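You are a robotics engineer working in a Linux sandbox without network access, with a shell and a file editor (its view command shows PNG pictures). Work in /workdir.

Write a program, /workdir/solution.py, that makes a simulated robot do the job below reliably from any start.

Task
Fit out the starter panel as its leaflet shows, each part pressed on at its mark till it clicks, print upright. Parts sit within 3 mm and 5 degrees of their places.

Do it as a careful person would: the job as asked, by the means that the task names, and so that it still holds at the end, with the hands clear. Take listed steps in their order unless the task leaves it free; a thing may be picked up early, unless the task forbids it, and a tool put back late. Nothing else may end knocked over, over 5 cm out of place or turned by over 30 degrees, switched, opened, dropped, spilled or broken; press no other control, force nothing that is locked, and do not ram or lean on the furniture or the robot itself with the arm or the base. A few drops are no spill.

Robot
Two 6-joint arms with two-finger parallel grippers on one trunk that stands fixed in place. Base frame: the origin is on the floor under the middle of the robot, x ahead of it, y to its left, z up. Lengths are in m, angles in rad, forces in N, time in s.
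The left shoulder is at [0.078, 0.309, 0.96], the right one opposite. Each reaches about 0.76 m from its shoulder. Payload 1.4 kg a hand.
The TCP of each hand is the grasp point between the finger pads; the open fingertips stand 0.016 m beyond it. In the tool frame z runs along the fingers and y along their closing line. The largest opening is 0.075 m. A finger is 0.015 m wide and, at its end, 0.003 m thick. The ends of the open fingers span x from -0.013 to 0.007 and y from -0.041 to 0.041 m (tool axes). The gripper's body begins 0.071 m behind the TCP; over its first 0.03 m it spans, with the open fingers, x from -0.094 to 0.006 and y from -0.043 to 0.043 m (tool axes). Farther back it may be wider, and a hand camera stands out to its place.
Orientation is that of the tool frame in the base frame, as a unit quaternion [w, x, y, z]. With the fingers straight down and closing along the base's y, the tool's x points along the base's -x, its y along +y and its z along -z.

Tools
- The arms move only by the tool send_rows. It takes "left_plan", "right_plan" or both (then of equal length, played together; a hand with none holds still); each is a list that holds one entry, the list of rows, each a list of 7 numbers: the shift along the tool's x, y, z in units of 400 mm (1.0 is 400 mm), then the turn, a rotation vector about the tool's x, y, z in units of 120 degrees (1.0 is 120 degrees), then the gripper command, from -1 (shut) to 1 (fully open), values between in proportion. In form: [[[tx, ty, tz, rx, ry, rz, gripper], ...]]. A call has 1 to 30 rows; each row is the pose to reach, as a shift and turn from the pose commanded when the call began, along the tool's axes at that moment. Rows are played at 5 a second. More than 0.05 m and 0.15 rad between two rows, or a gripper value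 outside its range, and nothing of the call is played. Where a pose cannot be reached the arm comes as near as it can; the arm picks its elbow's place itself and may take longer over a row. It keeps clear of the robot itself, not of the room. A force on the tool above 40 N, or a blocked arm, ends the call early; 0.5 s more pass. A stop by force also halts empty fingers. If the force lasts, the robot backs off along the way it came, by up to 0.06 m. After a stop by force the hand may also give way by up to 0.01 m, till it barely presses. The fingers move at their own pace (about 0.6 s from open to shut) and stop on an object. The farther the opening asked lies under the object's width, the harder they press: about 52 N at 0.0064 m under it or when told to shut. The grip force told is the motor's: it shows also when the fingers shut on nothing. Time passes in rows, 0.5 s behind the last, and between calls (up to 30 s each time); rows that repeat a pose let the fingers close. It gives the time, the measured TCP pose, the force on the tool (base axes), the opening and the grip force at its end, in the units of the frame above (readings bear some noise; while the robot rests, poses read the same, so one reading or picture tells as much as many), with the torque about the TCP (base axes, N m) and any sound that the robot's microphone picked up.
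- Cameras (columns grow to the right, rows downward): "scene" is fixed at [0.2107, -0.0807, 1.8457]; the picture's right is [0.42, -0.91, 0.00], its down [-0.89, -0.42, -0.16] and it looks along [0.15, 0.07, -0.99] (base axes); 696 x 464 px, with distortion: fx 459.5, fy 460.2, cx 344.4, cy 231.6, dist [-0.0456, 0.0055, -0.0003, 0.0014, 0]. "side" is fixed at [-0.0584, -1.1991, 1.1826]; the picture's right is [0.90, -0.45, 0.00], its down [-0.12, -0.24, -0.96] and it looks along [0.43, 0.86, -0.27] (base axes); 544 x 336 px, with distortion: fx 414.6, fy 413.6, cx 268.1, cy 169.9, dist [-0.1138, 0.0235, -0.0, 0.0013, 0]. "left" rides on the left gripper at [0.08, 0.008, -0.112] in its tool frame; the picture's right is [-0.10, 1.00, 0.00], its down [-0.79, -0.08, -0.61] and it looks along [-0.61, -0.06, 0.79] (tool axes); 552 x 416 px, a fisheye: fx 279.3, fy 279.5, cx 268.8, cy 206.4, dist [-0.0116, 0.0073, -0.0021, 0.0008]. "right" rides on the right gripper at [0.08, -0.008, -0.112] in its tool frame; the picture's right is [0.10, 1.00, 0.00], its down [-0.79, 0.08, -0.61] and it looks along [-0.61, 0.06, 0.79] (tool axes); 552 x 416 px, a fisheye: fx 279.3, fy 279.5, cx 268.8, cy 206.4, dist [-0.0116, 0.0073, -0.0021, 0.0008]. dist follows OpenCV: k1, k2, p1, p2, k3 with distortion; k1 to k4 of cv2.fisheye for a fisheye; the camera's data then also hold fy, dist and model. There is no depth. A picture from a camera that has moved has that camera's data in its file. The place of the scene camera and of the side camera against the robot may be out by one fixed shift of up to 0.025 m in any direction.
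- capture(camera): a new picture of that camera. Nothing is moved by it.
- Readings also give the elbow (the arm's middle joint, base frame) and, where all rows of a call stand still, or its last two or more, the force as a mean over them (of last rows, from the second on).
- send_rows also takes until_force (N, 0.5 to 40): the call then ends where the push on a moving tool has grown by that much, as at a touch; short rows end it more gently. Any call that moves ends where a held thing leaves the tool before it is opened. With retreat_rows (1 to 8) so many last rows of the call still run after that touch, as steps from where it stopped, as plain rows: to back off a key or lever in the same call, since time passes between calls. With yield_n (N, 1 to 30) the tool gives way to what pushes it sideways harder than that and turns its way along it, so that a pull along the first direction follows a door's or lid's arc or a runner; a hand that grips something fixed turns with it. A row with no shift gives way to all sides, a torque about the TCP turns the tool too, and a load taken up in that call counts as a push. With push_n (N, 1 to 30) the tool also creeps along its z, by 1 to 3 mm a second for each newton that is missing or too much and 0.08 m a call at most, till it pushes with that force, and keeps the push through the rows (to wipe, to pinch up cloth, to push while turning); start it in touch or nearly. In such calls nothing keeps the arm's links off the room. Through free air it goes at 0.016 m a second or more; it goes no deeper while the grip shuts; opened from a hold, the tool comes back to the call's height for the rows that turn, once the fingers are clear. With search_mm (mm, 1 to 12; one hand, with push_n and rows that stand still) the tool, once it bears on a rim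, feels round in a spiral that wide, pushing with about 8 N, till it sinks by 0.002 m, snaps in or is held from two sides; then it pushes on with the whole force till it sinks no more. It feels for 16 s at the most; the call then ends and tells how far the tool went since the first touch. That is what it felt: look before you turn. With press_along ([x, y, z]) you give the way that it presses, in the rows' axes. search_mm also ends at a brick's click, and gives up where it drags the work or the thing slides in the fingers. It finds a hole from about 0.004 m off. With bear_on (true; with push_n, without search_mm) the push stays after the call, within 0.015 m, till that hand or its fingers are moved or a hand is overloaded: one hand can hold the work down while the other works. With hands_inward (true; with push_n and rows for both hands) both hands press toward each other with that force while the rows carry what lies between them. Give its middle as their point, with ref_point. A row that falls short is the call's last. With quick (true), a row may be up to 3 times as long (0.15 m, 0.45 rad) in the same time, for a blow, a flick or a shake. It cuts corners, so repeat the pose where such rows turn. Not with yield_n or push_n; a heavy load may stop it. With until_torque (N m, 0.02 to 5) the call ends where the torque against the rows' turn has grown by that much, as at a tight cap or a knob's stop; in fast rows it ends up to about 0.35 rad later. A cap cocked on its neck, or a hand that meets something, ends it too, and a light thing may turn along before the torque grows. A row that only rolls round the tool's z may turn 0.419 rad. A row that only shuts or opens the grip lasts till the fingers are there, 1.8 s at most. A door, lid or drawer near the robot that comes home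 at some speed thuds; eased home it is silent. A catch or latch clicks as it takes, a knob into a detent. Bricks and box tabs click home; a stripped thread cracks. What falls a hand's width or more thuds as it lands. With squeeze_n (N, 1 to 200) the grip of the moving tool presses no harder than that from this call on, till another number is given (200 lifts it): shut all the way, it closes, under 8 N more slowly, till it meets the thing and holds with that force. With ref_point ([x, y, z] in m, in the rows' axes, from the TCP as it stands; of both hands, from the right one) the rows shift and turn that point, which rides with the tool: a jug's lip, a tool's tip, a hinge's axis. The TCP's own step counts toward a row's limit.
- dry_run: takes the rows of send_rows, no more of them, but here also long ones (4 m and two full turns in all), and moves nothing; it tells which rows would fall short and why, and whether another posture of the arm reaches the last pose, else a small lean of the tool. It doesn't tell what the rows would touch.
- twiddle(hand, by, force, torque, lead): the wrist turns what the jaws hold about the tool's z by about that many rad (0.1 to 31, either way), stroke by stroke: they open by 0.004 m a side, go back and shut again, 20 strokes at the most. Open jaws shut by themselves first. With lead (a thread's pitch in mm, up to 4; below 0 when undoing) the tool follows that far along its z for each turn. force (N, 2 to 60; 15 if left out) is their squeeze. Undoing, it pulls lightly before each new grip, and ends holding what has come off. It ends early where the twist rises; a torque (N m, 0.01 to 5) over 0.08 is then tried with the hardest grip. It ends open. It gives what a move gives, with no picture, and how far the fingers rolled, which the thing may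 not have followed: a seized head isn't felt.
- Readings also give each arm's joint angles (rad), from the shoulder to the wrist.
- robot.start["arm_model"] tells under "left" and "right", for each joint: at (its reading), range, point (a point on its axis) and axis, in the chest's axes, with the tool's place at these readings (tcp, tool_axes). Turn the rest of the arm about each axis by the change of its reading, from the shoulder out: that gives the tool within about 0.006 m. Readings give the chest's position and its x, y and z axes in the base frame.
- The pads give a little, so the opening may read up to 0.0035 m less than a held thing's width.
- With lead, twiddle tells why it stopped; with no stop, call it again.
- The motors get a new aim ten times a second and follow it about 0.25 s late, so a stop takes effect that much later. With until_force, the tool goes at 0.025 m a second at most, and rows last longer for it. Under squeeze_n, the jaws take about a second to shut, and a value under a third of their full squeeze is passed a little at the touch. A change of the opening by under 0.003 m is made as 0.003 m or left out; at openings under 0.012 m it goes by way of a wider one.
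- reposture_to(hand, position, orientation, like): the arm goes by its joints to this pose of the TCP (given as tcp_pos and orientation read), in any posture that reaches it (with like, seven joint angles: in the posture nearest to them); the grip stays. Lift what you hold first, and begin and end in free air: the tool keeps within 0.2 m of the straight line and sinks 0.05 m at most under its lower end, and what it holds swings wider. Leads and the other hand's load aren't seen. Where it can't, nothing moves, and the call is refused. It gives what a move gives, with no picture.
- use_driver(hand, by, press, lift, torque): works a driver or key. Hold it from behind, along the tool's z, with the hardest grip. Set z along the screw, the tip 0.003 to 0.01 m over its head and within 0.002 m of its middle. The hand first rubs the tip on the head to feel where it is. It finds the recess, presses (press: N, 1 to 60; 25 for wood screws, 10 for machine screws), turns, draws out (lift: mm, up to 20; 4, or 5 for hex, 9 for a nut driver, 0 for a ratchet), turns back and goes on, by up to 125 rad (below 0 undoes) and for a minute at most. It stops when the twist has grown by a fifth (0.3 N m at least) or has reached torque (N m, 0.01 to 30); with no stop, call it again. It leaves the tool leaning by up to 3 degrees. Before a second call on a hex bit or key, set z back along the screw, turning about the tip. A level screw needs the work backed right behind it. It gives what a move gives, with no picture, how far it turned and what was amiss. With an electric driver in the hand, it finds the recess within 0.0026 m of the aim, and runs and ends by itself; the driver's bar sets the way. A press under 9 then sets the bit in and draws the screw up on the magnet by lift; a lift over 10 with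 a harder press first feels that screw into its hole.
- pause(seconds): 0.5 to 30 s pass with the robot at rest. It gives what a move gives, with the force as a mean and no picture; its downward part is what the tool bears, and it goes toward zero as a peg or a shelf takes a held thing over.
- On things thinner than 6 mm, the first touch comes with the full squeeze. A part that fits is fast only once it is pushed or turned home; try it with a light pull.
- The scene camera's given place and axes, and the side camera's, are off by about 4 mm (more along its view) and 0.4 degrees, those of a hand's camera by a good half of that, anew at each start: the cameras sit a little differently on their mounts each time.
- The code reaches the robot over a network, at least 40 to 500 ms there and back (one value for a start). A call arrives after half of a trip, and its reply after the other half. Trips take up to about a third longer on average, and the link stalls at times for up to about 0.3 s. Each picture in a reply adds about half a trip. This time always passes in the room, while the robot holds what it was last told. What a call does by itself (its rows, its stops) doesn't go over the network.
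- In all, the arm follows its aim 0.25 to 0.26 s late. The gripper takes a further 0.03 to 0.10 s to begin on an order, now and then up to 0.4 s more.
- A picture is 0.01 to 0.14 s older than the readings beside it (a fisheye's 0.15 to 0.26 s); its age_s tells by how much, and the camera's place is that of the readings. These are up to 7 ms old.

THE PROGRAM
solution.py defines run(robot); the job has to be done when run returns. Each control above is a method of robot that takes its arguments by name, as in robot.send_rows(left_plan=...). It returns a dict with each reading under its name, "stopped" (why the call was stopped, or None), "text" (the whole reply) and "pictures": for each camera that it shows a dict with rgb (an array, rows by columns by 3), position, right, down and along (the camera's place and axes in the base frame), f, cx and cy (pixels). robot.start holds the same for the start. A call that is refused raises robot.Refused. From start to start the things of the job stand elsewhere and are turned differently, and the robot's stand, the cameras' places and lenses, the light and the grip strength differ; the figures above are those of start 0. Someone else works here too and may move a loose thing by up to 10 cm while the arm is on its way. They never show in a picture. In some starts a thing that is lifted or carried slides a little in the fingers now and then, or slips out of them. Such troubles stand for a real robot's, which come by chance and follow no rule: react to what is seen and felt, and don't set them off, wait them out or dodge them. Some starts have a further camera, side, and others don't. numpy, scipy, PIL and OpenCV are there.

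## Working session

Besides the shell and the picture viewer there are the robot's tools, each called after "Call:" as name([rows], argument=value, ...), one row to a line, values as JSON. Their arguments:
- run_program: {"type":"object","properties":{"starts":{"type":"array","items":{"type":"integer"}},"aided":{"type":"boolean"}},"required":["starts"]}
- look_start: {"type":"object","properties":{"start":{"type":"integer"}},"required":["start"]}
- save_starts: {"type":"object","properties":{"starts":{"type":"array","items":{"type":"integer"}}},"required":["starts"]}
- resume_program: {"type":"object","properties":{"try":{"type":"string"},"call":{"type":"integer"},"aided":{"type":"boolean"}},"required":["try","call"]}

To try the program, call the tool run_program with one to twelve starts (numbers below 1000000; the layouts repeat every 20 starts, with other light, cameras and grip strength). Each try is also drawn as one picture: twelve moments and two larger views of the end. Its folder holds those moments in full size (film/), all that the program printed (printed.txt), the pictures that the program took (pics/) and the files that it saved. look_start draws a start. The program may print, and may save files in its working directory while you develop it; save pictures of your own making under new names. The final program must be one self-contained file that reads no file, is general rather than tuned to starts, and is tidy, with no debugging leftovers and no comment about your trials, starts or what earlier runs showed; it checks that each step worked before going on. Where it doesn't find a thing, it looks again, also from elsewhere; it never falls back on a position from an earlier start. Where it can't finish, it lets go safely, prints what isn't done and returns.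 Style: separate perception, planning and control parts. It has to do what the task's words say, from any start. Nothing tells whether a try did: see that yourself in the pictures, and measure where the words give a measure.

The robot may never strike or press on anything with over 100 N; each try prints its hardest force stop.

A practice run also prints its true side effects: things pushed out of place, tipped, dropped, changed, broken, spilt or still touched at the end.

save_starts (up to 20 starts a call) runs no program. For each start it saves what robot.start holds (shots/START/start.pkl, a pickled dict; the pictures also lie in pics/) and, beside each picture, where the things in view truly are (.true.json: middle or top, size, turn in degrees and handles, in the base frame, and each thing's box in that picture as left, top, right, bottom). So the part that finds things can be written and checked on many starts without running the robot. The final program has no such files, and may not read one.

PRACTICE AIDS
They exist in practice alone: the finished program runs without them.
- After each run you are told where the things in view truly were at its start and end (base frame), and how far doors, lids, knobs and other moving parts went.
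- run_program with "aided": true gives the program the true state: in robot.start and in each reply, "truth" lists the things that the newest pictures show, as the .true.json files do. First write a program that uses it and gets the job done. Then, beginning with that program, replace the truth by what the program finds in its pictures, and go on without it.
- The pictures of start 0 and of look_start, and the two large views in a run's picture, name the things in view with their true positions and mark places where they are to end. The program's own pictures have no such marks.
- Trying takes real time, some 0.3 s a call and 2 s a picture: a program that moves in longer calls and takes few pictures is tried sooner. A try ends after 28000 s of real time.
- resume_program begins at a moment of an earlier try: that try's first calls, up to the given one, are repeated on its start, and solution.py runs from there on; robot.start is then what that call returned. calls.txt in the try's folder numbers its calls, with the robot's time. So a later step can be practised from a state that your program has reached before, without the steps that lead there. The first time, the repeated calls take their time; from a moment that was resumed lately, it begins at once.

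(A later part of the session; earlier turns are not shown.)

```bash
cd /workdir; cat src/i_* src/h_*
```

```text
# =============================================================================
# Planning: which hand takes a part how, and where it sets it down to take it anew
# =============================================================================

HOVER = 0.05
JAW_ROOM, SHOULDER_ROOM = 14 * MM, 4 * MM
HARDEST_PRESS = 31.0

# `reach` is the tool's pose in the part's frame before the fingers shut, `grasp` after.
Hold = collections.namedtuple("Hold", "hand reach opening grasp width")
Move = collections.namedtuple("Move", "part hold destination pressing cost")

# Fingers that come in askew turn the part square as they shut: (degrees, change of the tool's pose).
SKEWS = [(0, pose())] + [(abs(angle), shift(PAD) @ pose(about(axis, angle)) @ shift(-PAD))
                         for axis in (X, Z) for angle in (-18, -9, 9, 18)]


def way_out(tools):
    """Upwards, as nearly as the open fingers can leave a part that way."""
    closing = tools[..., :3, 1]
    return unit(Z - closing * closing[..., 2:])


def approach(part, hold, height, aside):
    """A tool pose on the way to a hold: so high over it, and so far towards the part's top."""
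    tool = part.T @ shift(aside * Z) @ hold.reach
    return shift(height * way_out(tool)) @ tool


class Planner:
    """Finds the easiest chain of picks and set-downs that brings one part to a goal."""

    MOVE_COST = 2.0

    def __init__(self, calibrations, obstacles, part, hold=None):
        """`hold` tells how the part is in a hand already."""
        self.spaces = {hand: Space(calibrations[hand], obstacles) for hand in HANDS}
        self.obstacles, self.part, self.hold, self.grasps = obstacles, part, hold, grasps_of(part.kind)
        self.attitude = max(ATTITUDES, key=lambda attitude: attitude[2] @ part.T[2, :3])

    def strain(self, hand, tools, widths, pressing=False, grace=0.0, degrees=0):
        """How awkward each tool pose is for an arm; infinite where it can't be had, even with `grace` less room."""
        space = self.spaces[hand]
        calibration, openings = space.calibration, self._opening(widths, degrees)
        strain = np.full(len(tools), np.inf)
        index = np.flatnonzero((tools[:, 2, 2] < -0.25) & (np.abs(tools[:, 2, 1]) < 0.7))
        above = tools[index]
        above[:, :3, 3] += HOVER * way_out(above)
        q, q_above = calibration.joints(tools[index]), calibration.joints(above)
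        slack = np.minimum(joint_slack(q), joint_slack(q_above) + 0.03)
        if pressing:
            aims = q - HARDEST_PRESS * calibration.jacobian(q, PAD)[:, 2] / JOINT_STIFFNESS
            slack = np.minimum(slack, joint_slack(aims) + 0.08)
        keep = slack > (0.05 if grace else 0.09)
        if keep.any():
            index, q, q_above, slack = index[keep], q[keep], q_above[keep], slack[keep]
            centres, radii, own = space.spheres(q, openings[index])
            near = own < 0.03
            if near.any():
                own[near] = np.minimum(own[near], space.spheres(q_above[near], openings[index][near])[2])
            ground = room(centres, radii, [BOARD, TABLE], 0.012)
            things = np.minimum(np.maximum(own, own / 4), room(centres, radii, self.obstacles, 0.018))
            cost = np.exp(-ground / (3 * MM)) + 2 * np.exp(-slack / 0.15) + 6 * (1 + tools[index, 2, :3] @ LINE_OF_SIGHT) ** 2
            lean = 1 + tools[index, 2, 2]
            if pressing:
                things = np.minimum(things, room(finger_edges(tools[index], widths[index]), 0.5 * MM, self.obstacles, 0.018))
                cost += 5 * lean + 70 * lean ** 2 + 3 * np.exp((JOINT_LOW[2] - q[:, 2]) / 0.3)
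            else:
                hidden = room(carry(tools[index], np.linspace(HAND_CAMERA, PAD, 10)[1:-1]), 0, self.obstacles, 3 * MM) < 2 * MM
                cost += 1.5 * lean + 3 * hidden
            lack = np.maximum(np.maximum(-ground, 0.5 * MM - things), 0)
            cost += 2.5 * np.exp(-things / (4 * MM)) + 6 * lack / MM
            strain[index] = np.where(lack < grace + (0.2 if pressing else 1.2) * MM, cost, np.inf)
        return strain

    def allows(self, hold):
        """Whether a hold, chosen earlier, will still do."""
        tools, widths = (self.part.T @ hold.reach)[None], np.array([hold.opening - JAW_ROOM])
        return np.isfinite(self.strain(hold.hand, tools, widths, grace=2 * MM)[0])

    def can_press(self, seat):
        """Whether the part can be pressed on as it lies in the hand."""
        return np.isfinite(self._first_move(seat[None], None, 0, True).cost)

    def _table(self, hand, poses, columns, pressing=False):
        """Strain of the chosen grasps (a mask) on the part at each pose."""
        table = np.full((len(poses), len(self.grasps.T)), np.inf, np.float32)
        index = np.flatnonzero(np.broadcast_to(columns, len(self.grasps.T)))
        batch = 2500 // (len(index) + 1) + 1
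        for first in range(0, len(poses) if len(index) else 0, batch):
            tools = poses[first:first + batch, None] @ self.grasps.T[index]
            widths = np.tile(self.grasps.width[index], len(tools))
            table[first:first + batch, index] = self.strain(hand, tools.reshape(-1, 4, 4), widths, pressing).reshape(len(tools), -1)
        if pressing:
            table += 80 * np.hypot(*carry(self.grasps.T, PAD[None])[:, 0, :2].T)
        return table

    def picks(self):
        """For each hand and grasp, the cost of taking the part from where it is, and the skew to do it with."""
        picks = {}
        for hand in HANDS:
            costs = []
            for degrees, skew in SKEWS:
                tools, openings = self.part.T @ self.grasps.T @ skew, self._opening(self.grasps.width, degrees)
                cost = self.strain(hand, tools, self.grasps.width, degrees=degrees) + self.grasps.cost + self.MOVE_COST
                index = np.flatnonzero(np.isfinite(cost))
                if len(index):
                    cost[index] += self._pick_hazards(tools[index], openings[index], degrees)
                costs.append(cost)
            picks[hand] = np.min(costs, 0), np.argmin(costs, 0)
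        return picks

    def _pick_hazards(self, tools, openings, degrees):
        """The cost of a hold like one that has failed, and of coming in askew."""
        cost = np.zeros(len(tools))
        for reach in self.part.fumbled:
            cost += 3 * (np.abs(carry(tools - self.part.T @ reach, np.array([PAD, HAND_CAMERA]))).max((1, 2)) < 0.025)
        if degrees:
            clear = room(hand_centres(tools, openings), HAND_MARGINS, [self.part], 5 * MM)
            cost += np.where(clear > 1.5 * MM, 1.5 + 0.1 * degrees + 2 * np.exp(-clear / (2 * MM)), np.inf)
        return cost

    @staticmethod
    def _opening(width, degrees):
        return np.minimum(width + JAW_ROOM + 0.4 * MM * degrees, FULL_GAP)

    @property
    def easiest_pick(self):
        return self.MOVE_COST if self.hold else min(costs.min() for costs, _ in self.picks.values())

    def easiest_press(self, hand, seat):
        return self._table(hand, self._goals(seat), True, True).min()

    def _goals(self, seat):
        return np.array([seat, seat @ HALF_TURN][:1 + self.part.kind.symmetric])

    def _usable(self, hand):
        """The grasps that a first move may have."""
        return False if self.hold else np.isfinite(self.picks[hand][0])

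    def _first_move(self, poses, tables, to_go, pressing):
        """The best move to one of some poses, each with a cost that is still to come."""
        if self.hold:
            widths, grace = np.full(len(poses), self.hold.width), (1 if pressing else 3) * MM
            costs = to_go + self.strain(self.hold.hand, poses @ self.hold.grasp, widths, pressing, grace)
            return Move(self.part, self.hold, poses[costs.argmin()], pressing, costs.min() + self.MOVE_COST)
        moves = []
        for hand, (picks, skews) in self.picks.items():
            costs = picks + tables[hand] + to_go[:, None]
            row, column = np.unravel_index(costs.argmin(), costs.shape)
            grasp, width, (degrees, skew) = self.grasps.T[column], self.grasps.width[column], SKEWS[skews[column]]
            hold = Hold(hand, grasp @ skew, self._opening(width, degrees), grasp, width)
            moves.append(Move(self.part, hold, poses[row], pressing, costs.min()))
        return min(moves, key=lambda move: move.cost)

    def resting_poses(self, attitudes, count=12):
        """Poses on free spots of the board, and how cramped each is."""
        shape = self.part.shape
        spots = np.array([(side * x, y, BOARD_Z) for side in SIDES
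                          for x in np.arange(0.135, 0.331, 0.015) for y in np.arange(-0.165, 0.1, 0.015)])
        free = room(spots[:, None] + 0.01 * Z, 0, self.obstacles, 0.1)
        merit = np.minimum(free, 0.08) - 0.1 * remoteness(spots)
        poses = []
        for number in range(count):
            spot = spots[merit.argmax()]
            merit[np.linalg.norm(spots - spot, axis=1) < 0.07] = -1
            for attitude, yaw in itertools.product(attitudes, range(10 * (number % 3), 360, 30)):
                T = pose(about(Z, yaw) @ attitude, spot) @ shift(-shape.middle)
                poses.append(shift((BOARD_Z - apply(T, shape.corners)[:, 2].min()) * Z) @ T)
        poses = np.array(poses)
        points = carry(poses, shape.edge_points[::3])
        gaps = room(points, 0, self.obstacles)
        keep = (gaps > 8 * MM) & (BOARD.distance(points * (1.01, 1.02, 0) + BOARD_Z * Z).max(1) < 0.1 * MM)
        keep[gaps.argmax()] = True
        return poses[keep], 3 * np.exp(-gaps[keep] / (8 * MM))

    def towards(self, seat):
        """The next move that brings the part towards being pressed on at a seat; its cost is infinite if none does."""
        goals = self._goals(seat)
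        ends = {hand: self._table(hand, goals, True, True) for hand in HANDS}
        best = self._first_move(goals, ends, np.zeros(len(goals)), True)
        floor = min(ends[hand].min() for hand in HANDS) + self.easiest_pick
        for stops, attitudes in ((1, ATTITUDES[:1]), (2, [np.eye(3), self.attitude]), (3, ATTITUDES[:5])):
            if np.isinf(floor) or best.cost < floor + stops * (self.MOVE_COST + 2.5):
                break
            poses, cramped = self.resting_poses(attitudes)
            tables = {hand: self._table(hand, poses, self._usable(hand) | np.isfinite(ends[hand]).any(0) | (stops > 1))
                      for hand in HANDS}
            onward = {hand: ends[hand].min(0) for hand in HANDS}
            for _ in range(stops):
                to_go = cramped + self.MOVE_COST + np.min(
                    [(tables[hand] + (self.grasps.cost + onward[hand])).min(1) for hand in HANDS], 0)
                onward = {hand: np.minimum(onward[hand], (tables[hand] + to_go[:, None]).min(0)) for hand in HANDS}
            best = min(best, self._first_move(poses, tables, to_go, False), key=lambda move: move.cost)
        return best

    def aside(self, seat):
        """The move that sets the part down on a free and handy spot, standing if it can, and not next to a seat."""
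        poses, costs = self.resting_poses([np.eye(3), self.attitude])
        tables = {hand: self._table(hand, poses, self._usable(hand)) for hand in HANDS}
        spots = poses[:, :3, 3]
        costs += 10 * remoteness(spots) + 5 * (poses[:, 2, 2] < 0.9) + 30 * np.maximum(0.18 - np.linalg.norm(spots - seat[:3, 3], axis=1), 0)
        return self._first_move(poses, tables, costs, False)


def remoteness(points):
    """How far points are from the places beside the panel where the hands work best."""
    return np.hypot(np.abs(points[:, 0]) - 0.22, points[:, 1] + 0.03)


def plan_seat(scene, step, seat):
    """A seat as it suits the part under it or to its left, and how much farther left the part could go."""
    if step.base:
        base = next(part for part in scene.fitted if part.kind is step.base.kind)
        upright = base.T if base.T[0, 0] > 0 else base.T @ HALF_TURN
        change = to_twist(inverse(seat) @ upright @ inverse(step.base.seat) @ seat)
        return seat @ from_twist(change * (1, 1, 0, 0, 0, 1)), np.inf
    if step.kind is COVER:
        return seat, np.inf
    edges = [part.corners[:, 0].max() for part in scene.fitted if abs(part.middle[1] - seat[1, 3]) < 0.02]
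    limit = max(edges + [FIXED_STOP[1] * MM]) - apply(seat, step.kind.shape.corners)[:, 0].min()
    aside = np.clip(limit + 0.1 * MM, -0.3 * MM, 0.9 * MM)
    return shift(aside * X) @ seat, aside - limit


def plan_step(calibrations, scene, step, spared=()):
    """The next move for a step of the leaflet, or None.  It may be that of another part: one that is in the
    way, or that this step would shut in.  `spared` are parts that were already moved for such a reason."""
    def planner(part, *without, more=()):
        return Planner(calibrations, scene.obstacles(part, *without) + list(more), part)

    def shut_in(other):
        return planner(other, more=[ghost]).easiest_pick > max(planner(other).easiest_pick + 1, 6)

    def hinders(other, part):
        hand, rest = HANDS[int(part.middle[0] > 0)], [loose for loose in scene.loose if loose is not other]
        return planner(part, *rest).easiest_press(hand, seat) > planner(part, *scene.loose).easiest_press(hand, seat) + 5

    def first_aside(parts):
        moves = (planner(part).aside(seat) for part in parts)
        return next((move for move in moves if np.isfinite(move.cost)), None)

    kind, seat = step.kind, step.seat
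    ghost = Body(kind.shape, seat)
    others = [part for part in scene.loose if part not in spared]
    candidates = [part for part in scene.loose if part.kind is kind]
    move = first_aside(other for other in nearby(ghost, others, 0.12) if other.kind is not kind and shut_in(other))
    if move:
        return move
    move = min((planner(part).towards(seat) if part.print_known else planner(part).aside(seat) for part in candidates),
               key=lambda move: move.cost + 10 * (not move.part.print_known))
    if not (move.pressing and move.cost < 12):
        move = first_aside(other for other in nearby(ghost, others, 0.15) if other is not move.part and hinders(other, move.part)) or move
    if np.isfinite(move.cost):
        return move
    crowd = [(np.isinf(planner(part, other).easiest_pick), other.distance(part.middle), other)
             for part in candidates for other in nearby(part, others, 0.08) + nearby(ghost, others, 0.15) if other is not part]
    return first_aside(other for *_, other in sorted(crowd, key=lambda entry: entry[:2]))


# =============================================================================
# Planning: room for the hand, ways through the air, viewpoints and grasps
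# =============================================================================

PAD = np.array([0.5, 0, 10]) * MM
PAD_POINTS = np.array([(x, 0, z) for z in (15, 12, 9, 6, 3, 0) for x in np.linspace(max(z - 19, -10), 5, 4)]) * MM
HAND_MARGINS = HAND_RADII + 0.04 * np.maximum(np.linalg.norm(HAND_CENTRES - PAD, axis=1) - 0.01, 0)
BEAM_MARGINS = HAND_RADII + np.where(HAND_CENTRES[:, 0] > 0.02, 5 * MM, 15 * MM)
HAND_CAMERA = np.array([0.08, 0, -0.112])
LINE_OF_SIGHT = unit(PAD - HAND_CAMERA)


def carry(T, points):
    """Points of a frame as the world sees them, for a batch of that frame's poses."""
    return points @ np.swapaxes(T[..., :3, :3], -1, -2) + T[..., None, :3, 3]


def hand_centres(tools, gaps):
    return carry(tools, HAND_CENTRES + np.multiply.outer(gaps, HAND_SIDES[:, None] * Y / 2))


def finger_edges(tools, gaps):
    """Points along the edges of the fingers' inner faces."""
    return carry(tools, FINGER_EDGES * (1, 0, 1) + np.multiply.outer(gaps, FINGER_EDGES * Y / 2))


def room(centres, radii, bodies, enough=0.03):
    """For each set of spheres, the least distance to the bodies, counted up to `enough`."""
    least = np.full(centres.shape[:-1], enough)
    points, radii, flat = centres.reshape(-1, 3), np.broadcast_to(radii, least.shape).ravel(), least.reshape(-1)
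    bottoms = points[:, 2] - radii - enough
    for body in bodies:
        corners = body.corners
        low, high = corners.min(0), corners.max(0)
        near = np.flatnonzero(bottoms < high[2])
        for k in (0, 1):
            near = near[np.abs(points[near, k] - (low[k] + high[k]) / 2) - radii[near] < enough + (high[k] - low[k]) / 2]
        if len(near):
            flat[near] = np.minimum(flat[near], body.distance(points[near]) - radii[near])
    return least.min(-1)


class Space:
    """What one arm has to keep clear of."""

    def __init__(self, calibration, obstacles):
        self.calibration, self.obstacles = calibration, obstacles

    def spheres(self, q, gaps):
        """The arm's spheres in the world, their radii, and their room from the robot's own body."""
        kinematics = self.calibration.kinematics
        links, radii = kinematics.link_spheres(q)
        nominal = kinematics.forward(q)
        centres = np.concatenate([hand_centres(nominal, gaps), links], 1)
        own = room(centres, np.r_[BEAM_MARGINS, radii + 5 * MM], [Body(SHOULDER_BEAM, pose())])
        return carry(self.calibration.tool(q) @ np.linalg.inv(nominal), centres), np.r_[HAND_MARGINS, radii], own

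    def clearance(self, q, gap, load=None):
        """Room round the arm, and round a load (a body in the tool frame), for a batch of readings."""
        centres, radii, own = self.spheres(q, gap)
        if load is not None:
            points = apply(load.T, load.shape.edge_points[::3])
            centres = np.concatenate([centres, carry(self.calibration.tool(q), points)], 1)
            radii = np.r_[radii, np.zeros(len(points))]
        return np.minimum(own + 0.01, room(centres, radii, self.obstacles + [BOARD, TABLE], 0.04))

    def raised(self, q, height):
        """Readings that have the hand higher and drawn in a little, turned as little as may be."""
        weights = np.array([1, 1, 1, 0.1, 0.1, 0.1])[:, None]
        for _ in range(3):
            jacobian = self.calibration.kinematics.jacobian(q, PAD) * weights
            stiff = 1e-3 + 3e-4 / np.maximum(np.minimum(q - JOINT_LOW, JOINT_HIGH - q), 0.01) ** 2
            step = np.linalg.solve(jacobian.T @ jacobian + np.diag(stiff), jacobian[2] * height / 3)
            q = np.clip(q + step, JOINT_LOW + 0.05, JOINT_HIGH - 0.05)
        return q

    def route(self, start, goal, gap, load=None):
        """Waypoints of a short way with room to spare, or None."""
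        def tips(q):
            return carry(self.calibration.kinematics.forward(q), np.array([PAD, (0.08, 0, -0.11), (-0.09, 0, -0.06)]))

        def shortfall(points):
            q = np.vstack([np.linspace(a, b, int(np.abs(b - a).max() / 0.04) + 2) for a, b in zip(points, points[1:])])
            away = np.linalg.norm(tips(q)[:, None] - tips(ends), axis=-1).max(-1)
            wanted = np.minimum((at_ends - 2 * MM + 0.15 * away).min(1), 0.028)
            clearance = self.clearance(q, gap, load)
            return (wanted - clearance).max(), clearance.min()

        ends = np.array([start, goal])
        at_ends = self.clearance(ends, gap, load)
        ups, downs = ([self.raised(q, height) for height in (0.03, 0.07, 0.12, 0.2)] for q in ends)
        ways = [[]] + [[q] for q in ups + downs] + [[a, b] for a in ups for b in downs]
        random = np.random.default_rng(0)
        detours = []
        for _ in range(60):
            a, b = ups[random.integers(3)], downs[random.integers(3)]
            middle = self.raised(a + random.random(6) * (b - a) + random.normal(0, 0.3, 6), 0.05)
            detours += [[a, middle, b], [middle]]
        best = (np.inf, None)
        for group in (ways, detours):
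            for way in sorted(group, key=lambda way: np.abs(np.diff([start, *way, goal], axis=0)).max(1).sum()):
                lack, least = shortfall([start, *way, goal])
                if lack <= 0:
                    return [*way, goal]
                if lack < best[0] and least > min(at_ends.min(), 0.012) - 4 * MM:
                    best = (lack, [*way, goal])
        return best[1]

    def viewpoints(self, point, distance, gap=FULL_GAP):
        """Readings from which the camera sees a point clear of the fingers, and the lines of sight."""
        sight = unit(np.array([-0.22, 0, 1]))
        T = np.tile(np.eye(4), (len(VIEW_TURNS), 1, 1))
        T[:, :3, :3] = VIEW_TURNS
        T[:, :3, 3] = point - VIEW_TURNS @ (distance * sight + self.calibration.mount[:3, 3])
        q = self.calibration.joints(T)
        keep = np.flatnonzero(joint_slack(q) > 0.08)
        if len(keep):
            keep = keep[self.clearance(q[keep], gap) > 0.025]
        return q[keep], VIEW_TURNS[keep] @ sight


VIEW_TURNS = np.array([about(Z, heading) @ about(X, 180 - lean) @ about(Z, roll)
                       for lean in (0, 15, 30, 45) for heading in range(0, 360, 30 if lean else 360)
                       for roll in range(0, 360, 30)])


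# Joints stick and then slip by at least a certain step, and end that step with some scatter.
LEAST_STEPS = np.array([1.5, 9, 8, 4, 5, 4]) * 0.001
STEP_SCATTER = np.array([1.3, 3, 4, 2.5, 1.7, 1.7]) * 0.001
JOINT_SETS = np.array(list(itertools.product((0, 1), repeat=6)))
SHOULDER, LIGHT_JOINTS = np.eye(6)[1], np.array([1, 0, 0, 1, 1, 0])
PLAIN_WEIGHTS = np.diag([1, 1, 1, 0.04, 0.04, 0.04])


def plan_nudge(jacobian, error):
    """The joint steps that best make up a small error; the fewer joints move, the less it scatters."""
    steps = np.linalg.pinv(jacobian * JOINT_SETS[:, None]) @ error * JOINT_SETS
    steps = np.sign(steps) * np.clip(np.abs(steps), LEAST_STEPS, 0.05)
    misses = ((error - steps @ jacobian.T) ** 2).sum(1) + 0.6 * JOINT_SETS @ ((STEP_SCATTER * jacobian) ** 2).sum(0)
    return steps[misses.argmin()]


def sliding_weights(jacobian, height, levers):
    """Weights for a twist that count how far a point ends off sideways when the shoulder has made up its height."""
    weights = np.diag([1.0, 1, height, *levers])
    weights[:2, 2] = -jacobian[:2, 1] / jacobian[2, 1]
    return weights


class Grasps:
    """All the ways to pinch one kind of part: tool poses in its frame, widths, and how poor each hold is."""

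    def __init__(self, shape):
        self.shape = shape
        self.lo, self.hi = shape.lo[:shape.solids], shape.hi[:shape.solids]
        volumes = (self.hi - self.lo).prod(1)
        self.balance = volumes @ (self.lo + self.hi) / 2 / volumes.sum()
        found, spacing = [], min(3 * MM, shape.size.min() / 6)
        for axis in range(3):
            first = np.roll(np.eye(3), axis - 1, 0)
            turns = np.array([about(np.eye(3)[axis], angle) @ first @ about(Z, flip)
                              for angle in np.arange(0, 360, 7.5 if axis == 1 else 15) for flip in (0, 180)])
            tried = []
            for index in np.flatnonzero(volumes > 0.22 * volumes.max()):
                unserved = turns
                for inset in (9.5 * MM, 4.5 * MM):
                    served = np.zeros(len(unserved), bool)
                    for place in self._pad_places(index, axis, inset):
                        if len(unserved) and all(np.abs(place - other).max() > spacing for other in tried):
                            tried.append(place)
                            found.append(self._pinch(axis, place, unserved))
                            served |= np.isfinite(found[-1][2])
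                    unserved = unserved[~served | (axis == 1) & (unserved[:, 2, 2] < -0.75)]
        T, width, cost = (np.concatenate(column) for column in zip(*found))
        self.T, self.width, self.cost = (column[np.isfinite(cost)] for column in (T, width, cost))

    def _pad_places(self, index, axis, inset):
        """Spots on a box's faces across an axis: in their middle, as near to each side as a fingertip gets when
        the part lies on that side, and on the rims of a narrow face, where a finger is clear of the next part."""
        low, high = self.lo[index], self.hi[index]
        spots = [[(a + b) / 2, a + inset, b - inset] + [a, b] * int(b - a < 13 * MM) for a, b in zip(low, high)]
        spots[axis] = [0]
        return map(np.array, itertools.product(*spots))

    def _pinch(self, axis, place, turns):
        plane = [k for k in range(3) if k != axis]
        T = np.array([pose(R, place - R @ PAD) for R in turns])
        pads = carry(T, PAD_POINTS)[:, :, None, plane]
        covered = ((pads > self.lo[:, plane]) & (pads < self.hi[:, plane])).all(3)
        upper = np.where(covered, self.hi[:, axis], -1).max(2)
        lower = np.where(covered, self.lo[:, axis], 1).min(2)
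        top, bottom = upper.max(1, keepdims=True), lower.min(1, keepdims=True)
        contact = ((upper > top - MM) & (lower < bottom + MM)).mean(1)
        T[:, axis, 3] = (top + bottom)[:, 0] / 2
        width = (top - bottom)[:, 0]
        clear = room(hand_centres(T, width + 16 * MM), HAND_MARGINS, [Body(self.shape, pose())], 8 * MM)
        x, _, z = np.moveaxis(carry(np.linalg.inv(T), self.shape.corners) - HAND_CAMERA, -1, 0)
        unseen = (np.abs(np.arctan2(-x, z) - 0.45) > 0.48).mean(1)
        cost = (1.5 * (1 - contact) + 15 * np.linalg.norm((place - self.balance)[plane]) + 2 * np.exp(-clear / (2 * MM))
                + 4 * unseen * (self.shape.radius > 0.08))
        return T, width, np.where((contact > 0.3) & (clear > 0.9 * MM) & (width > 5 * MM) & (width < 60 * MM), cost, np.inf)


@functools.lru_cache(maxsize=None)
def grasps_of(kind):
    return Grasps(kind.shape)
```

```bash
cd /workdir; cat src/g_finding.py src/g_scene.py
```

```text
# =============================================================================
# Perception: finding the loose parts
# =============================================================================

def tone(rgb):
    """Brightness, warmth and greenness, on a logarithmic scale."""
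    return np.log(rgb + np.float32(15)) @ np.float32([[1 / 3, 1, -0.5], [1 / 3, 0, 1], [1 / 3, -1, -0.5]])


def likeness(tones, paints):
    """How well (0 to 1) tones pass for these paints, in light or shade."""
    due = tone(PAINT_RGB[paints]).astype(np.float32)
    error = tones - due
    leeway = 0.11 + 0.25 * np.hypot(due[..., 1], due[..., 2])
    return np.exp(-0.5 * ((error[..., 0] / 0.42) ** 2 + (error[..., 1] ** 2 + 3 * error[..., 2] ** 2) / leeway ** 2))


def colour_cast(view, bodies):
    """What the light and the camera add to a view's tones, judged by the board and the table round it."""
    pixels = np.argwhere(view.usable[::12, ::12])[:, ::-1] * 12
    rays = view.rays(pixels)
    depth, paints, _ = cast(bodies, view.eye, rays)
    near = BOARD.distance(view.eye + np.minimum(depth, 9)[:, None] * rays) < 0.05
    keep = near & np.isin(paints, [PAINT["wood"], PAINT["table"]])
    if keep.sum() < 10:
        return np.zeros(3, np.float32)
    return np.median(tone(lookup(view.rgb, pixels[keep])) - tone(PAINT_RGB[paints[keep]]), 0).astype(np.float32)


def vantage(view, points):
    """How good a view is of these points: near, and from above."""
    offsets = view.eye - points
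    return np.maximum(offsets[..., 2], 0) ** 4 / (offsets ** 2).sum(-1) ** 3


def ground_height(points):
    """The height of the board or the table under points, rounded off at the board's edge."""
    outside = (np.abs(points - BOARD.middle) - BOARD.shape.size / 2)[..., :2].max(-1)
    return np.interp(outside, (-0.01, 0.03), (BOARD_Z, TABLE_Z))


class Sweep:
    """The level edges and the tones that several views agree on, at each point of a block over the ground."""

    CELL, BORDER, DIRECTIONS = 3 * MM, 34, 12

    def __init__(self, views, low, high, taken, height=0.085):
        x, y = (np.arange(a, b, self.CELL) for a, b in zip(low[:2], high[:2]))
        self.ground = np.dstack(np.meshgrid(x, y, [0.0]))
        self.ground[..., 2] = ground_height(self.ground)
        self.layers = np.zeros((int(height / self.CELL) + 1, len(y), len(x), 6), np.float32)
        for view in views:
            self._add(view)
        self.layers[..., :5] /= self.layers[..., 5:] + 0.3
        self.maps, self.taken = {}, taken

    def _add(self, view):
        left, top, width, height = cv2.boundingRect(((vantage(view, self.ground) > 1.5) & view.sees(self.ground)).astype(np.uint8))
        if min(width, height) < 8:
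            return
        window = np.s_[top:top + height, left:left + width]
        tones = tone(view.rgb) - view.cast
        usable = cv2.erode(view.usable, np.ones((5, 5)))
        for index, layer in enumerate(self.layers):
            points = self.ground[window] + index * self.CELL * Z
            pixels = view.project(points).astype(np.float32)
            flat = cv2.remap(tones, cv2.resize(pixels, None, fx=2, fy=2), None, cv2.INTER_LINEAR)
            dx, dy = (cv2.Sobel(flat, -1, k, 1 - k, scale=0.25) for k in (1, 0))
            xx, yy, xy = (cv2.GaussianBlur(cv2.resize(product @ np.float32([1, 1, 2]), (width, height)), (3, 3), 0.55)
                          for product in (dx * dx, dy * dy, dx * dy))
            energy = xx + yy + 0.02
            values = np.dstack([(yy - xx) / energy, -2 * xy / energy, cv2.resize(flat, (width, height)), np.ones_like(xx)])
            layer[window] += values * (vantage(view, points) * lookup(usable, pixels))[..., None]

    def _map(self, level, feature):
        """How plainly (0 to 255) one level shows an edge in some direction or, for higher numbers, a paint."""
        if (level, feature) not in self.maps:
            layer = self.layers[min(level, len(self.layers) - 1)]
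            if feature < self.DIRECTIONS:
                angle = 2 * np.pi * feature / self.DIRECTIONS
                values = np.clip(layer[..., 0] * np.cos(angle) + layer[..., 1] * np.sin(angle), 0, 1)
            else:
                values = likeness(layer[..., 2:5] * (1 + 0.3 / (layer[..., 5:] + 1e-6)), feature - self.DIRECTIONS)
            self.maps[level, feature] = np.pad((255 * values).astype(np.uint8), self.BORDER)
        return self.maps[level, feature]

    def _mean(self, points, features):
        rows, columns = self.ground.shape[:2]
        total = np.zeros((rows, columns), np.uint16)
        cells = (points / self.CELL).round().astype(int) + (self.BORDER, self.BORDER, 0)
        for (x, y, level), feature in zip(cells.tolist(), features.tolist()):
            total += self._map(level, feature)[y:y + rows, x:x + columns]
        return total * np.float32(1 / 255 / len(points))

    @staticmethod
    def _top_view(body):
        """The edges (points, headings) and the faces (points, paints) that a body shows from above."""
        shape, R = body.shape, body.T[:3, :3]
        up = np.tile(R[2], (len(shape.edge_points), 1))
        tangents = shape.edge_tangents @ R.T
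        free = [np.isinf(shape.cast(shape.edge_points + np.array([x, y, 5]) @ R * 0.2 * MM, up, True)[0])
                for x in SIDES for y in SIDES]
        edges = np.flatnonzero(np.all(free, 0) & (np.abs(tangents[:, 2]) < 0.75))
        spots = np.random.default_rng(0).uniform(body.corners.min(0) + 2 * MM, body.corners.max(0) - 2 * MM, (80, 3))
        rays = unit(spots - 10 * Z)
        depth, paints, _ = cast([body], 10 * Z, rays)
        faces = np.flatnonzero((paints >= 0) & (paints != PAINT["unknown"]))[:24]
        edges = edges[::len(edges) // 56 + 1]
        return (apply(body.T, shape.edge_points[edges]), np.arctan2(tangents[edges, 1], tangents[edges, 0]),
                10 * Z + depth[faces, None] * rays[faces], paints[faces])

    def candidates(self, shape, attitude, count, lift=0.0):
        """The likeliest poses, with their scores, of a shape that rests in this attitude, at any heading."""
        body = Body(shape, pose(attitude, -attitude @ shape.middle))
        body.T[2, 3] += lift - body.corners[:, 2].min()
        edges, headings, faces, paints = self._top_view(body)
        yaws = np.linspace(0, 360, 4 * int(0.8 * np.hypot(*edges.T[:2]).max() / self.CELL + 2), endpoint=False)
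        scores = []
        for yaw in yaws:
            R = about(Z, yaw)
            directions = ((headings + np.radians(yaw)) / np.pi * self.DIRECTIONS).round().astype(int) % self.DIRECTIONS
            scores.append(self._mean(edges @ R.T, directions) * np.sqrt(self._mean(faces @ R.T, paints + self.DIRECTIONS)))
        free = room(self.ground[..., None, :] + body.middle, 0, self.taken) > min(shape.size.min() / 2, 0.012) - 2 * MM
        scores, found = np.array(scores) * free, []
        for _ in range(count):
            index, row, column = np.unravel_index(scores.argmax(), scores.shape)
            found.append((scores[index, row, column], pose(about(Z, yaws[index]), self.ground[row, column]) @ body.T))
            alike = np.abs((yaws - yaws[index] + 180) % 360 - 180) < 40
            scores[alike, max(row - 6, 0):row + 7, max(column - 6, 0):column + 7] = 0
        return found


def best_views(views, body, count):
    merit = [vantage(view, body.middle) * view.sees(body.corners).mean() ** 3 for view in views]
    return [views[index] for index in np.argsort(merit)[::-1][:count] if merit[index] > 0.15 * max(merit)]


def pixels_on(view, body, count):
    """A grid of about so many usable pixels, over the body's place in a view."""
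    corners = view.project(body.corners)
    u, v = (np.linspace(a, b, int(count ** 0.5)) for a, b in zip(corners.min(0), corners.max(0)))
    pixels = np.dstack(np.meshgrid(u, v)).reshape(-1, 2)
    return pixels[lookup(view.usable, pixels) > 0]


def paint_match(views, body, others):
    """How well (0 to 1) the views show a body's paints where they are due."""
    scores = [[0.0]]
    for view in views:
        pixels = pixels_on(view, body, 300)
        if len(pixels):
            _, paints, owner = cast([body] + others, view.eye, view.rays(pixels))
            mine = (owner == 0) & (paints != PAINT["unknown"])
            scores.append(likeness(tone(lookup(view.rgb, pixels[mine])) - view.cast, paints[mine]))
    return np.concatenate(scores).mean()


def facing_evidence(views, part, others):
    """Above zero where the views show the part as posed rather than turned half round."""
    evidence = 0.0
    for view in views:
        pixels = pixels_on(view, part, 9000)
        if len(pixels) < 100:
            continue
        rays = view.rays(pixels)
        posed, turned = (cast([Body(part.kind.printed, T)] + others, view.eye, rays)[1]
                         for T in (part.T, part.T @ HALF_TURN))
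        differ = (posed != turned) & (np.minimum(posed, turned) >= 0)
        area = len(np.unique(pixels[differ].round(), axis=0))
        if area < 20:
            continue
        seen = tone(cv2.remap(view.rgb, pixels[None, differ].astype(np.float32), None, cv2.INTER_LINEAR)[0]) - view.cast
        misfits = []
        for paints in (posed[differ], turned[differ]):
            error = seen - tone(PAINT_RGB[paints])
            misfits.append(error[:, 0].var() + (error[:, 1:] ** 2 @ (1, 3)).mean() + 0.01)
        evidence += np.log(misfits[1] / misfits[0]) * min(area / 150, 1)
    return evidence


def orient(views, part, others):
    """Turn a part's pose half round if that is how the views show it."""
    if not part.kind.symmetric:
        part.facing += facing_evidence(views, part, others)
        if part.facing < 0:
            part.T, part.facing = part.T @ HALF_TURN, -part.facing


def nearby(body, others, reach=0.1):
    return [other for other in others if other is not body and other.distance(body.middle) < body.shape.radius + reach]


def overlap(body, others):
    """How deep a body lies in the others; below zero, how far it is from them."""
    shape = body.shape
    points = apply(body.T, np.vstack([shape.edge_points, 0.7 * shape.edge_points + 0.3 * shape.middle, shape.corners]))
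    return -min([other.distance(points).min() for other in nearby(body, others, 0.02)] + [0.02])


def lay_flat(part, others):
    """Make a part lie flat on the board or the table if it nearly does, or if nothing could prop it up; tells whether it does."""
    attitude = max(ATTITUDES, key=lambda attitude: attitude[2] @ part.T[2, :3])
    tilt = np.cross(part.T[:3, :3] @ attitude[2], Z)
    T = shift(part.middle) @ pose(turn(tilt)) @ shift(-part.middle) @ part.T
    corners = apply(T, part.shape.corners)
    on_board = BOARD.distance(corners * (1, 1, 0) + BOARD_Z * Z) < 0.1 * MM
    alone = on_board.all() and overlap(part, [other for other in others if other not in (BOARD, TABLE)]) < -4 * MM
    drop = min(np.array([BOARD_Z, TABLE_Z][:2 - alone]) - corners[:, 2].min(), key=abs)
    flat = alone or np.linalg.norm(tilt) * part.shape.radius < 3.5 * MM and abs(drop) < 3 * MM
    if flat:
        part.T = shift(drop * Z) @ T
    return flat


def verify(views, part, others, doubt=1.0, by_paint=0.5):
    """Fit a part that is about right to its best views; gives how well (0 to 1) they bear it out."""
    views, others = best_views(views, part, 4), nearby(part, others)
    for scale in (doubt, 0.4):
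        height, tilt = (0.7 * MM, 0.02) if part.seated or lay_flat(part, others) else (3 * MM, 0.1)
        fit = Fit(views, [part], others, shift(part.middle), scale * np.array([2 * MM, 2 * MM, height, tilt, tilt, 0.07]))
        part.T = fit.G @ part.T
        if fit.match < 0.3:
            break
    afloat = max(abs(overlap(part, others)) - 2.5 * MM, 0) * (not part.seated)
    return fit.match * paint_match(views, part, others) ** by_paint * np.exp(-afloat / (10 * MM))


def find_parts(views, kinds, known, low, high, attitudes, lifts=(0.0,), least=0.36):
    """Search a stretch of the table for one part of each listed kind, beside the bodies already known."""
    sweep = Sweep(views, low, high, [body for body in known if body not in (BOARD, TABLE)], 0.085 + max(lifts))
    trials = []
    for kind in dict.fromkeys(kinds):
        count = 2 * kinds.count(kind) + 3
        candidates = [candidate for attitude in attitudes(kind) for lift in lifts
                      for candidate in sweep.candidates(kind.shape, attitude, count, lift)]
        for _, T in sorted(candidates, key=lambda candidate: -candidate[0])[:count + len(candidates) // 12]:
            part = Part(kind, T)
            trials.append((verify(views, part, known), part))
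    found = []
    for merit, part in sorted(trials, key=lambda trial: -trial[0]):
        wanted = sum(other.kind is part.kind for other in found) < kinds.count(part.kind)
        if merit > least and wanted and max(overlap(part, found), overlap(part, known) - 2 * MM) < 3 * MM:
            found.append(part)
    for part in found:
        orient(best_views(views, part, 6), part, nearby(part, known + found))
        verify(views, part, known + found, 0.4)
    return found


def usual_attitudes(kind):
    """Standing, and lying on a side."""
    return [np.eye(3), about(Y, 90), about(Y, -90)][:1 if kind is COVER else 2 if kind.symmetric else 3] + (
        [about(X, 90)] if kind is RELAY else [])


def find_leaflet(views):
    guesses = [Body(LEAFLET, pose(about(X, -30), (x, y, TABLE_Z + 6 * MM)))
               for x in (-0.12, -0.06, 0, 0.06, 0.12) for y in (0.18, 0.23, 0.28)]
    views = sorted(views, key=lambda view: -view.sees(apply(guesses[7].T, LEAFLET.edge_points)).mean())[:8]
    best = (0.5, None)
    for body in guesses:
        for scale in (1, 0.3):
            fit = Fit(views, [body], [TABLE], shift(body.T[:3, 3]), scale * np.array([0.02, 0.015, 0.002, 0.01, 0.005, 0.08]))
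            body.T = fit.G @ body.T
        if fit.match > best[0]:
            best = (fit.match, body)
    return best[1]


# =============================================================================
# Perception: what is known to be where
# =============================================================================

WHOLE_TABLE = np.array([(-0.53, -0.27), (0.53, 0.29)])
UNSURVEYED = Body(Shape([box("unknown", 1100, 560, (-17, 85))], spacing=1), pose())
LEAFLET_ROOM = Body(Shape([box("unknown", 700, (0, 250), (-30, 310))], spacing=1), pose(about(X, -30), (0, 0.13, 0)))


class Scene:
    """The parts and the leaflet, as the pictures so far show them."""

    KNOCK = np.diag([6 * MM] * 3 + [0.012] * 3) ** 2

    def __init__(self):
        self.parts, self.leaflet = [], None

    @property
    def loose(self):
        return [part for part in self.parts if not part.seated]

    @property
    def fitted(self):
        return [part for part in self.parts if part.seated]

    @property
    def missing(self):
        """One kind for each part whose place isn't known."""
        wanted = collections.Counter(step.kind for step in STEPS)
        return list((wanted - collections.Counter(part.kind for part in self.parts)).elements())

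    def obstacles(self, *without):
        return [PANEL, self.leaflet or LEAFLET_ROOM] + [part for part in self.parts if part not in without]

    def backdrop(self, *without):
        return [PANEL, BOARD, TABLE] + [part for part in self.parts if part not in without]

    def register(self, view, doubt):
        """Correct a view's pose by the panel and the board in it; gives the fit if it holds."""
        for covariance, least in ((doubt, 0.42), (doubt + self.KNOCK, 0.5)):
            fit = Fit([view], [PANEL, BOARD], [TABLE] + self.parts, view.T, covariance)
            view.match = fit.match
            if fit.match > least:
                view.T = inverse(fit.G) @ view.T
                break
        else:
            fit = None
        view.cast = colour_cast(view, self.backdrop())
        return fit

    def confirm(self, views, part, doubt=1.0):
        """Whether views show a part about where it is thought to be; if so, its pose is brought up to date.
        Its paint counts for little, since the hand may shade it."""
        trial, farther = copy.copy(part), copy.copy(part)
        merit = verify(views, trial, self.backdrop(part), doubt, 0.15)
        if merit < 0.62 and not part.seated:
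            other = verify(views, farther, self.backdrop(part), 3 * doubt, 0.15) - 0.06
            merit, trial = (other, farther) if other > merit else (merit, trial)
        note("      confirm", part.kind.name, "%.2f" % merit, "moved %.1f %.1f" % tuple(np.array(apart(part.T @ shift(part.shape.middle), trial.T @ shift(part.shape.middle))) * (1000, 1)))
        if merit > 0.4:
            part.T = trial.T
            orient(best_views(views, part, 6), part, nearby(part, self.backdrop()))
        return merit > 0.4

    def shown(self, view, part):
        """The share of a part that lies in a view and isn't behind other things."""
        rays = unit(0.7 * part.corners + 0.3 * part.middle - view.eye)
        return (view.sees(part.corners) & (cast([part] + self.backdrop(part), view.eye, rays, True)[2] == 0)).mean()

    def plain_in(self, view, part):
        """Whether a view is near enough to a part, and free enough of other things, to tell if it is there."""
        return vantage(view, part.middle) > 4 and self.shown(view, part) > 0.8

    def strays(self, view, point):
        """The loose parts near a point that a view ought to show and doesn't."""
        return [part for part in self.loose if part.distance(point) < 0.18 and self.plain_in(view, part)
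                and verify([view], copy.copy(part), self.backdrop(part), 1.0, 0.15) < 0.27]

    def track_load(self, view, tool, part):
        """Fit a held part, which may have slid between the pads, most likely downwards; tells whether it shows there."""
        others, pad = nearby(part, self.backdrop()), tool @ shift(PAD)
        ways = np.pad([np.cross(LINE_OF_SIGHT, Y), LINE_OF_SIGHT, tool[2, :3] * (1, 0, 1)], ((0, 0), (0, 3))).T * MM
        fits = [Fit([view], [part], others, pad, (ways * np.square(slides)) @ ways.T + np.diag([0, 0.6 * MM, 0, 0.012, swing, 0.012]) ** 2)
                for *slides, swing in ((1.2, 0.5, 0, 0.012), (1.2, 0.5, 6, 0.012), (8, 4, 6, 0.25))]
        fit = fits[np.argmax([fit.match - handicap for fit, handicap in zip(fits, (0, 0.05, 0.2))])]
        note("      load", ["%.2f" % f.match for f in fits], fit.twist * 1000)
        if fit.match > 0.3:
            part.T = fit.G @ part.T
        return fit.match > 0.3

    def revise(self, views, area, anyhow=False):
        """Forget the loose parts that new views don't bear out, and search an area for the missing ones:
        as parts are laid out or, with `anyhow`, as they may have fallen."""
        for part in self.loose:
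            if sum(self.plain_in(view, part) for view in views) >= 2 and not self.confirm(views, part):
                self.parts.remove(part)
        if self.missing:
            self.parts += find_parts(views, self.missing, self.backdrop(), *area, usual_attitudes)
        if self.missing and anyhow:
            self.parts += find_parts(views, self.missing, self.backdrop(), *area, lambda kind: ATTITUDES, (0, 0.008, 0.015, 0.038))
```

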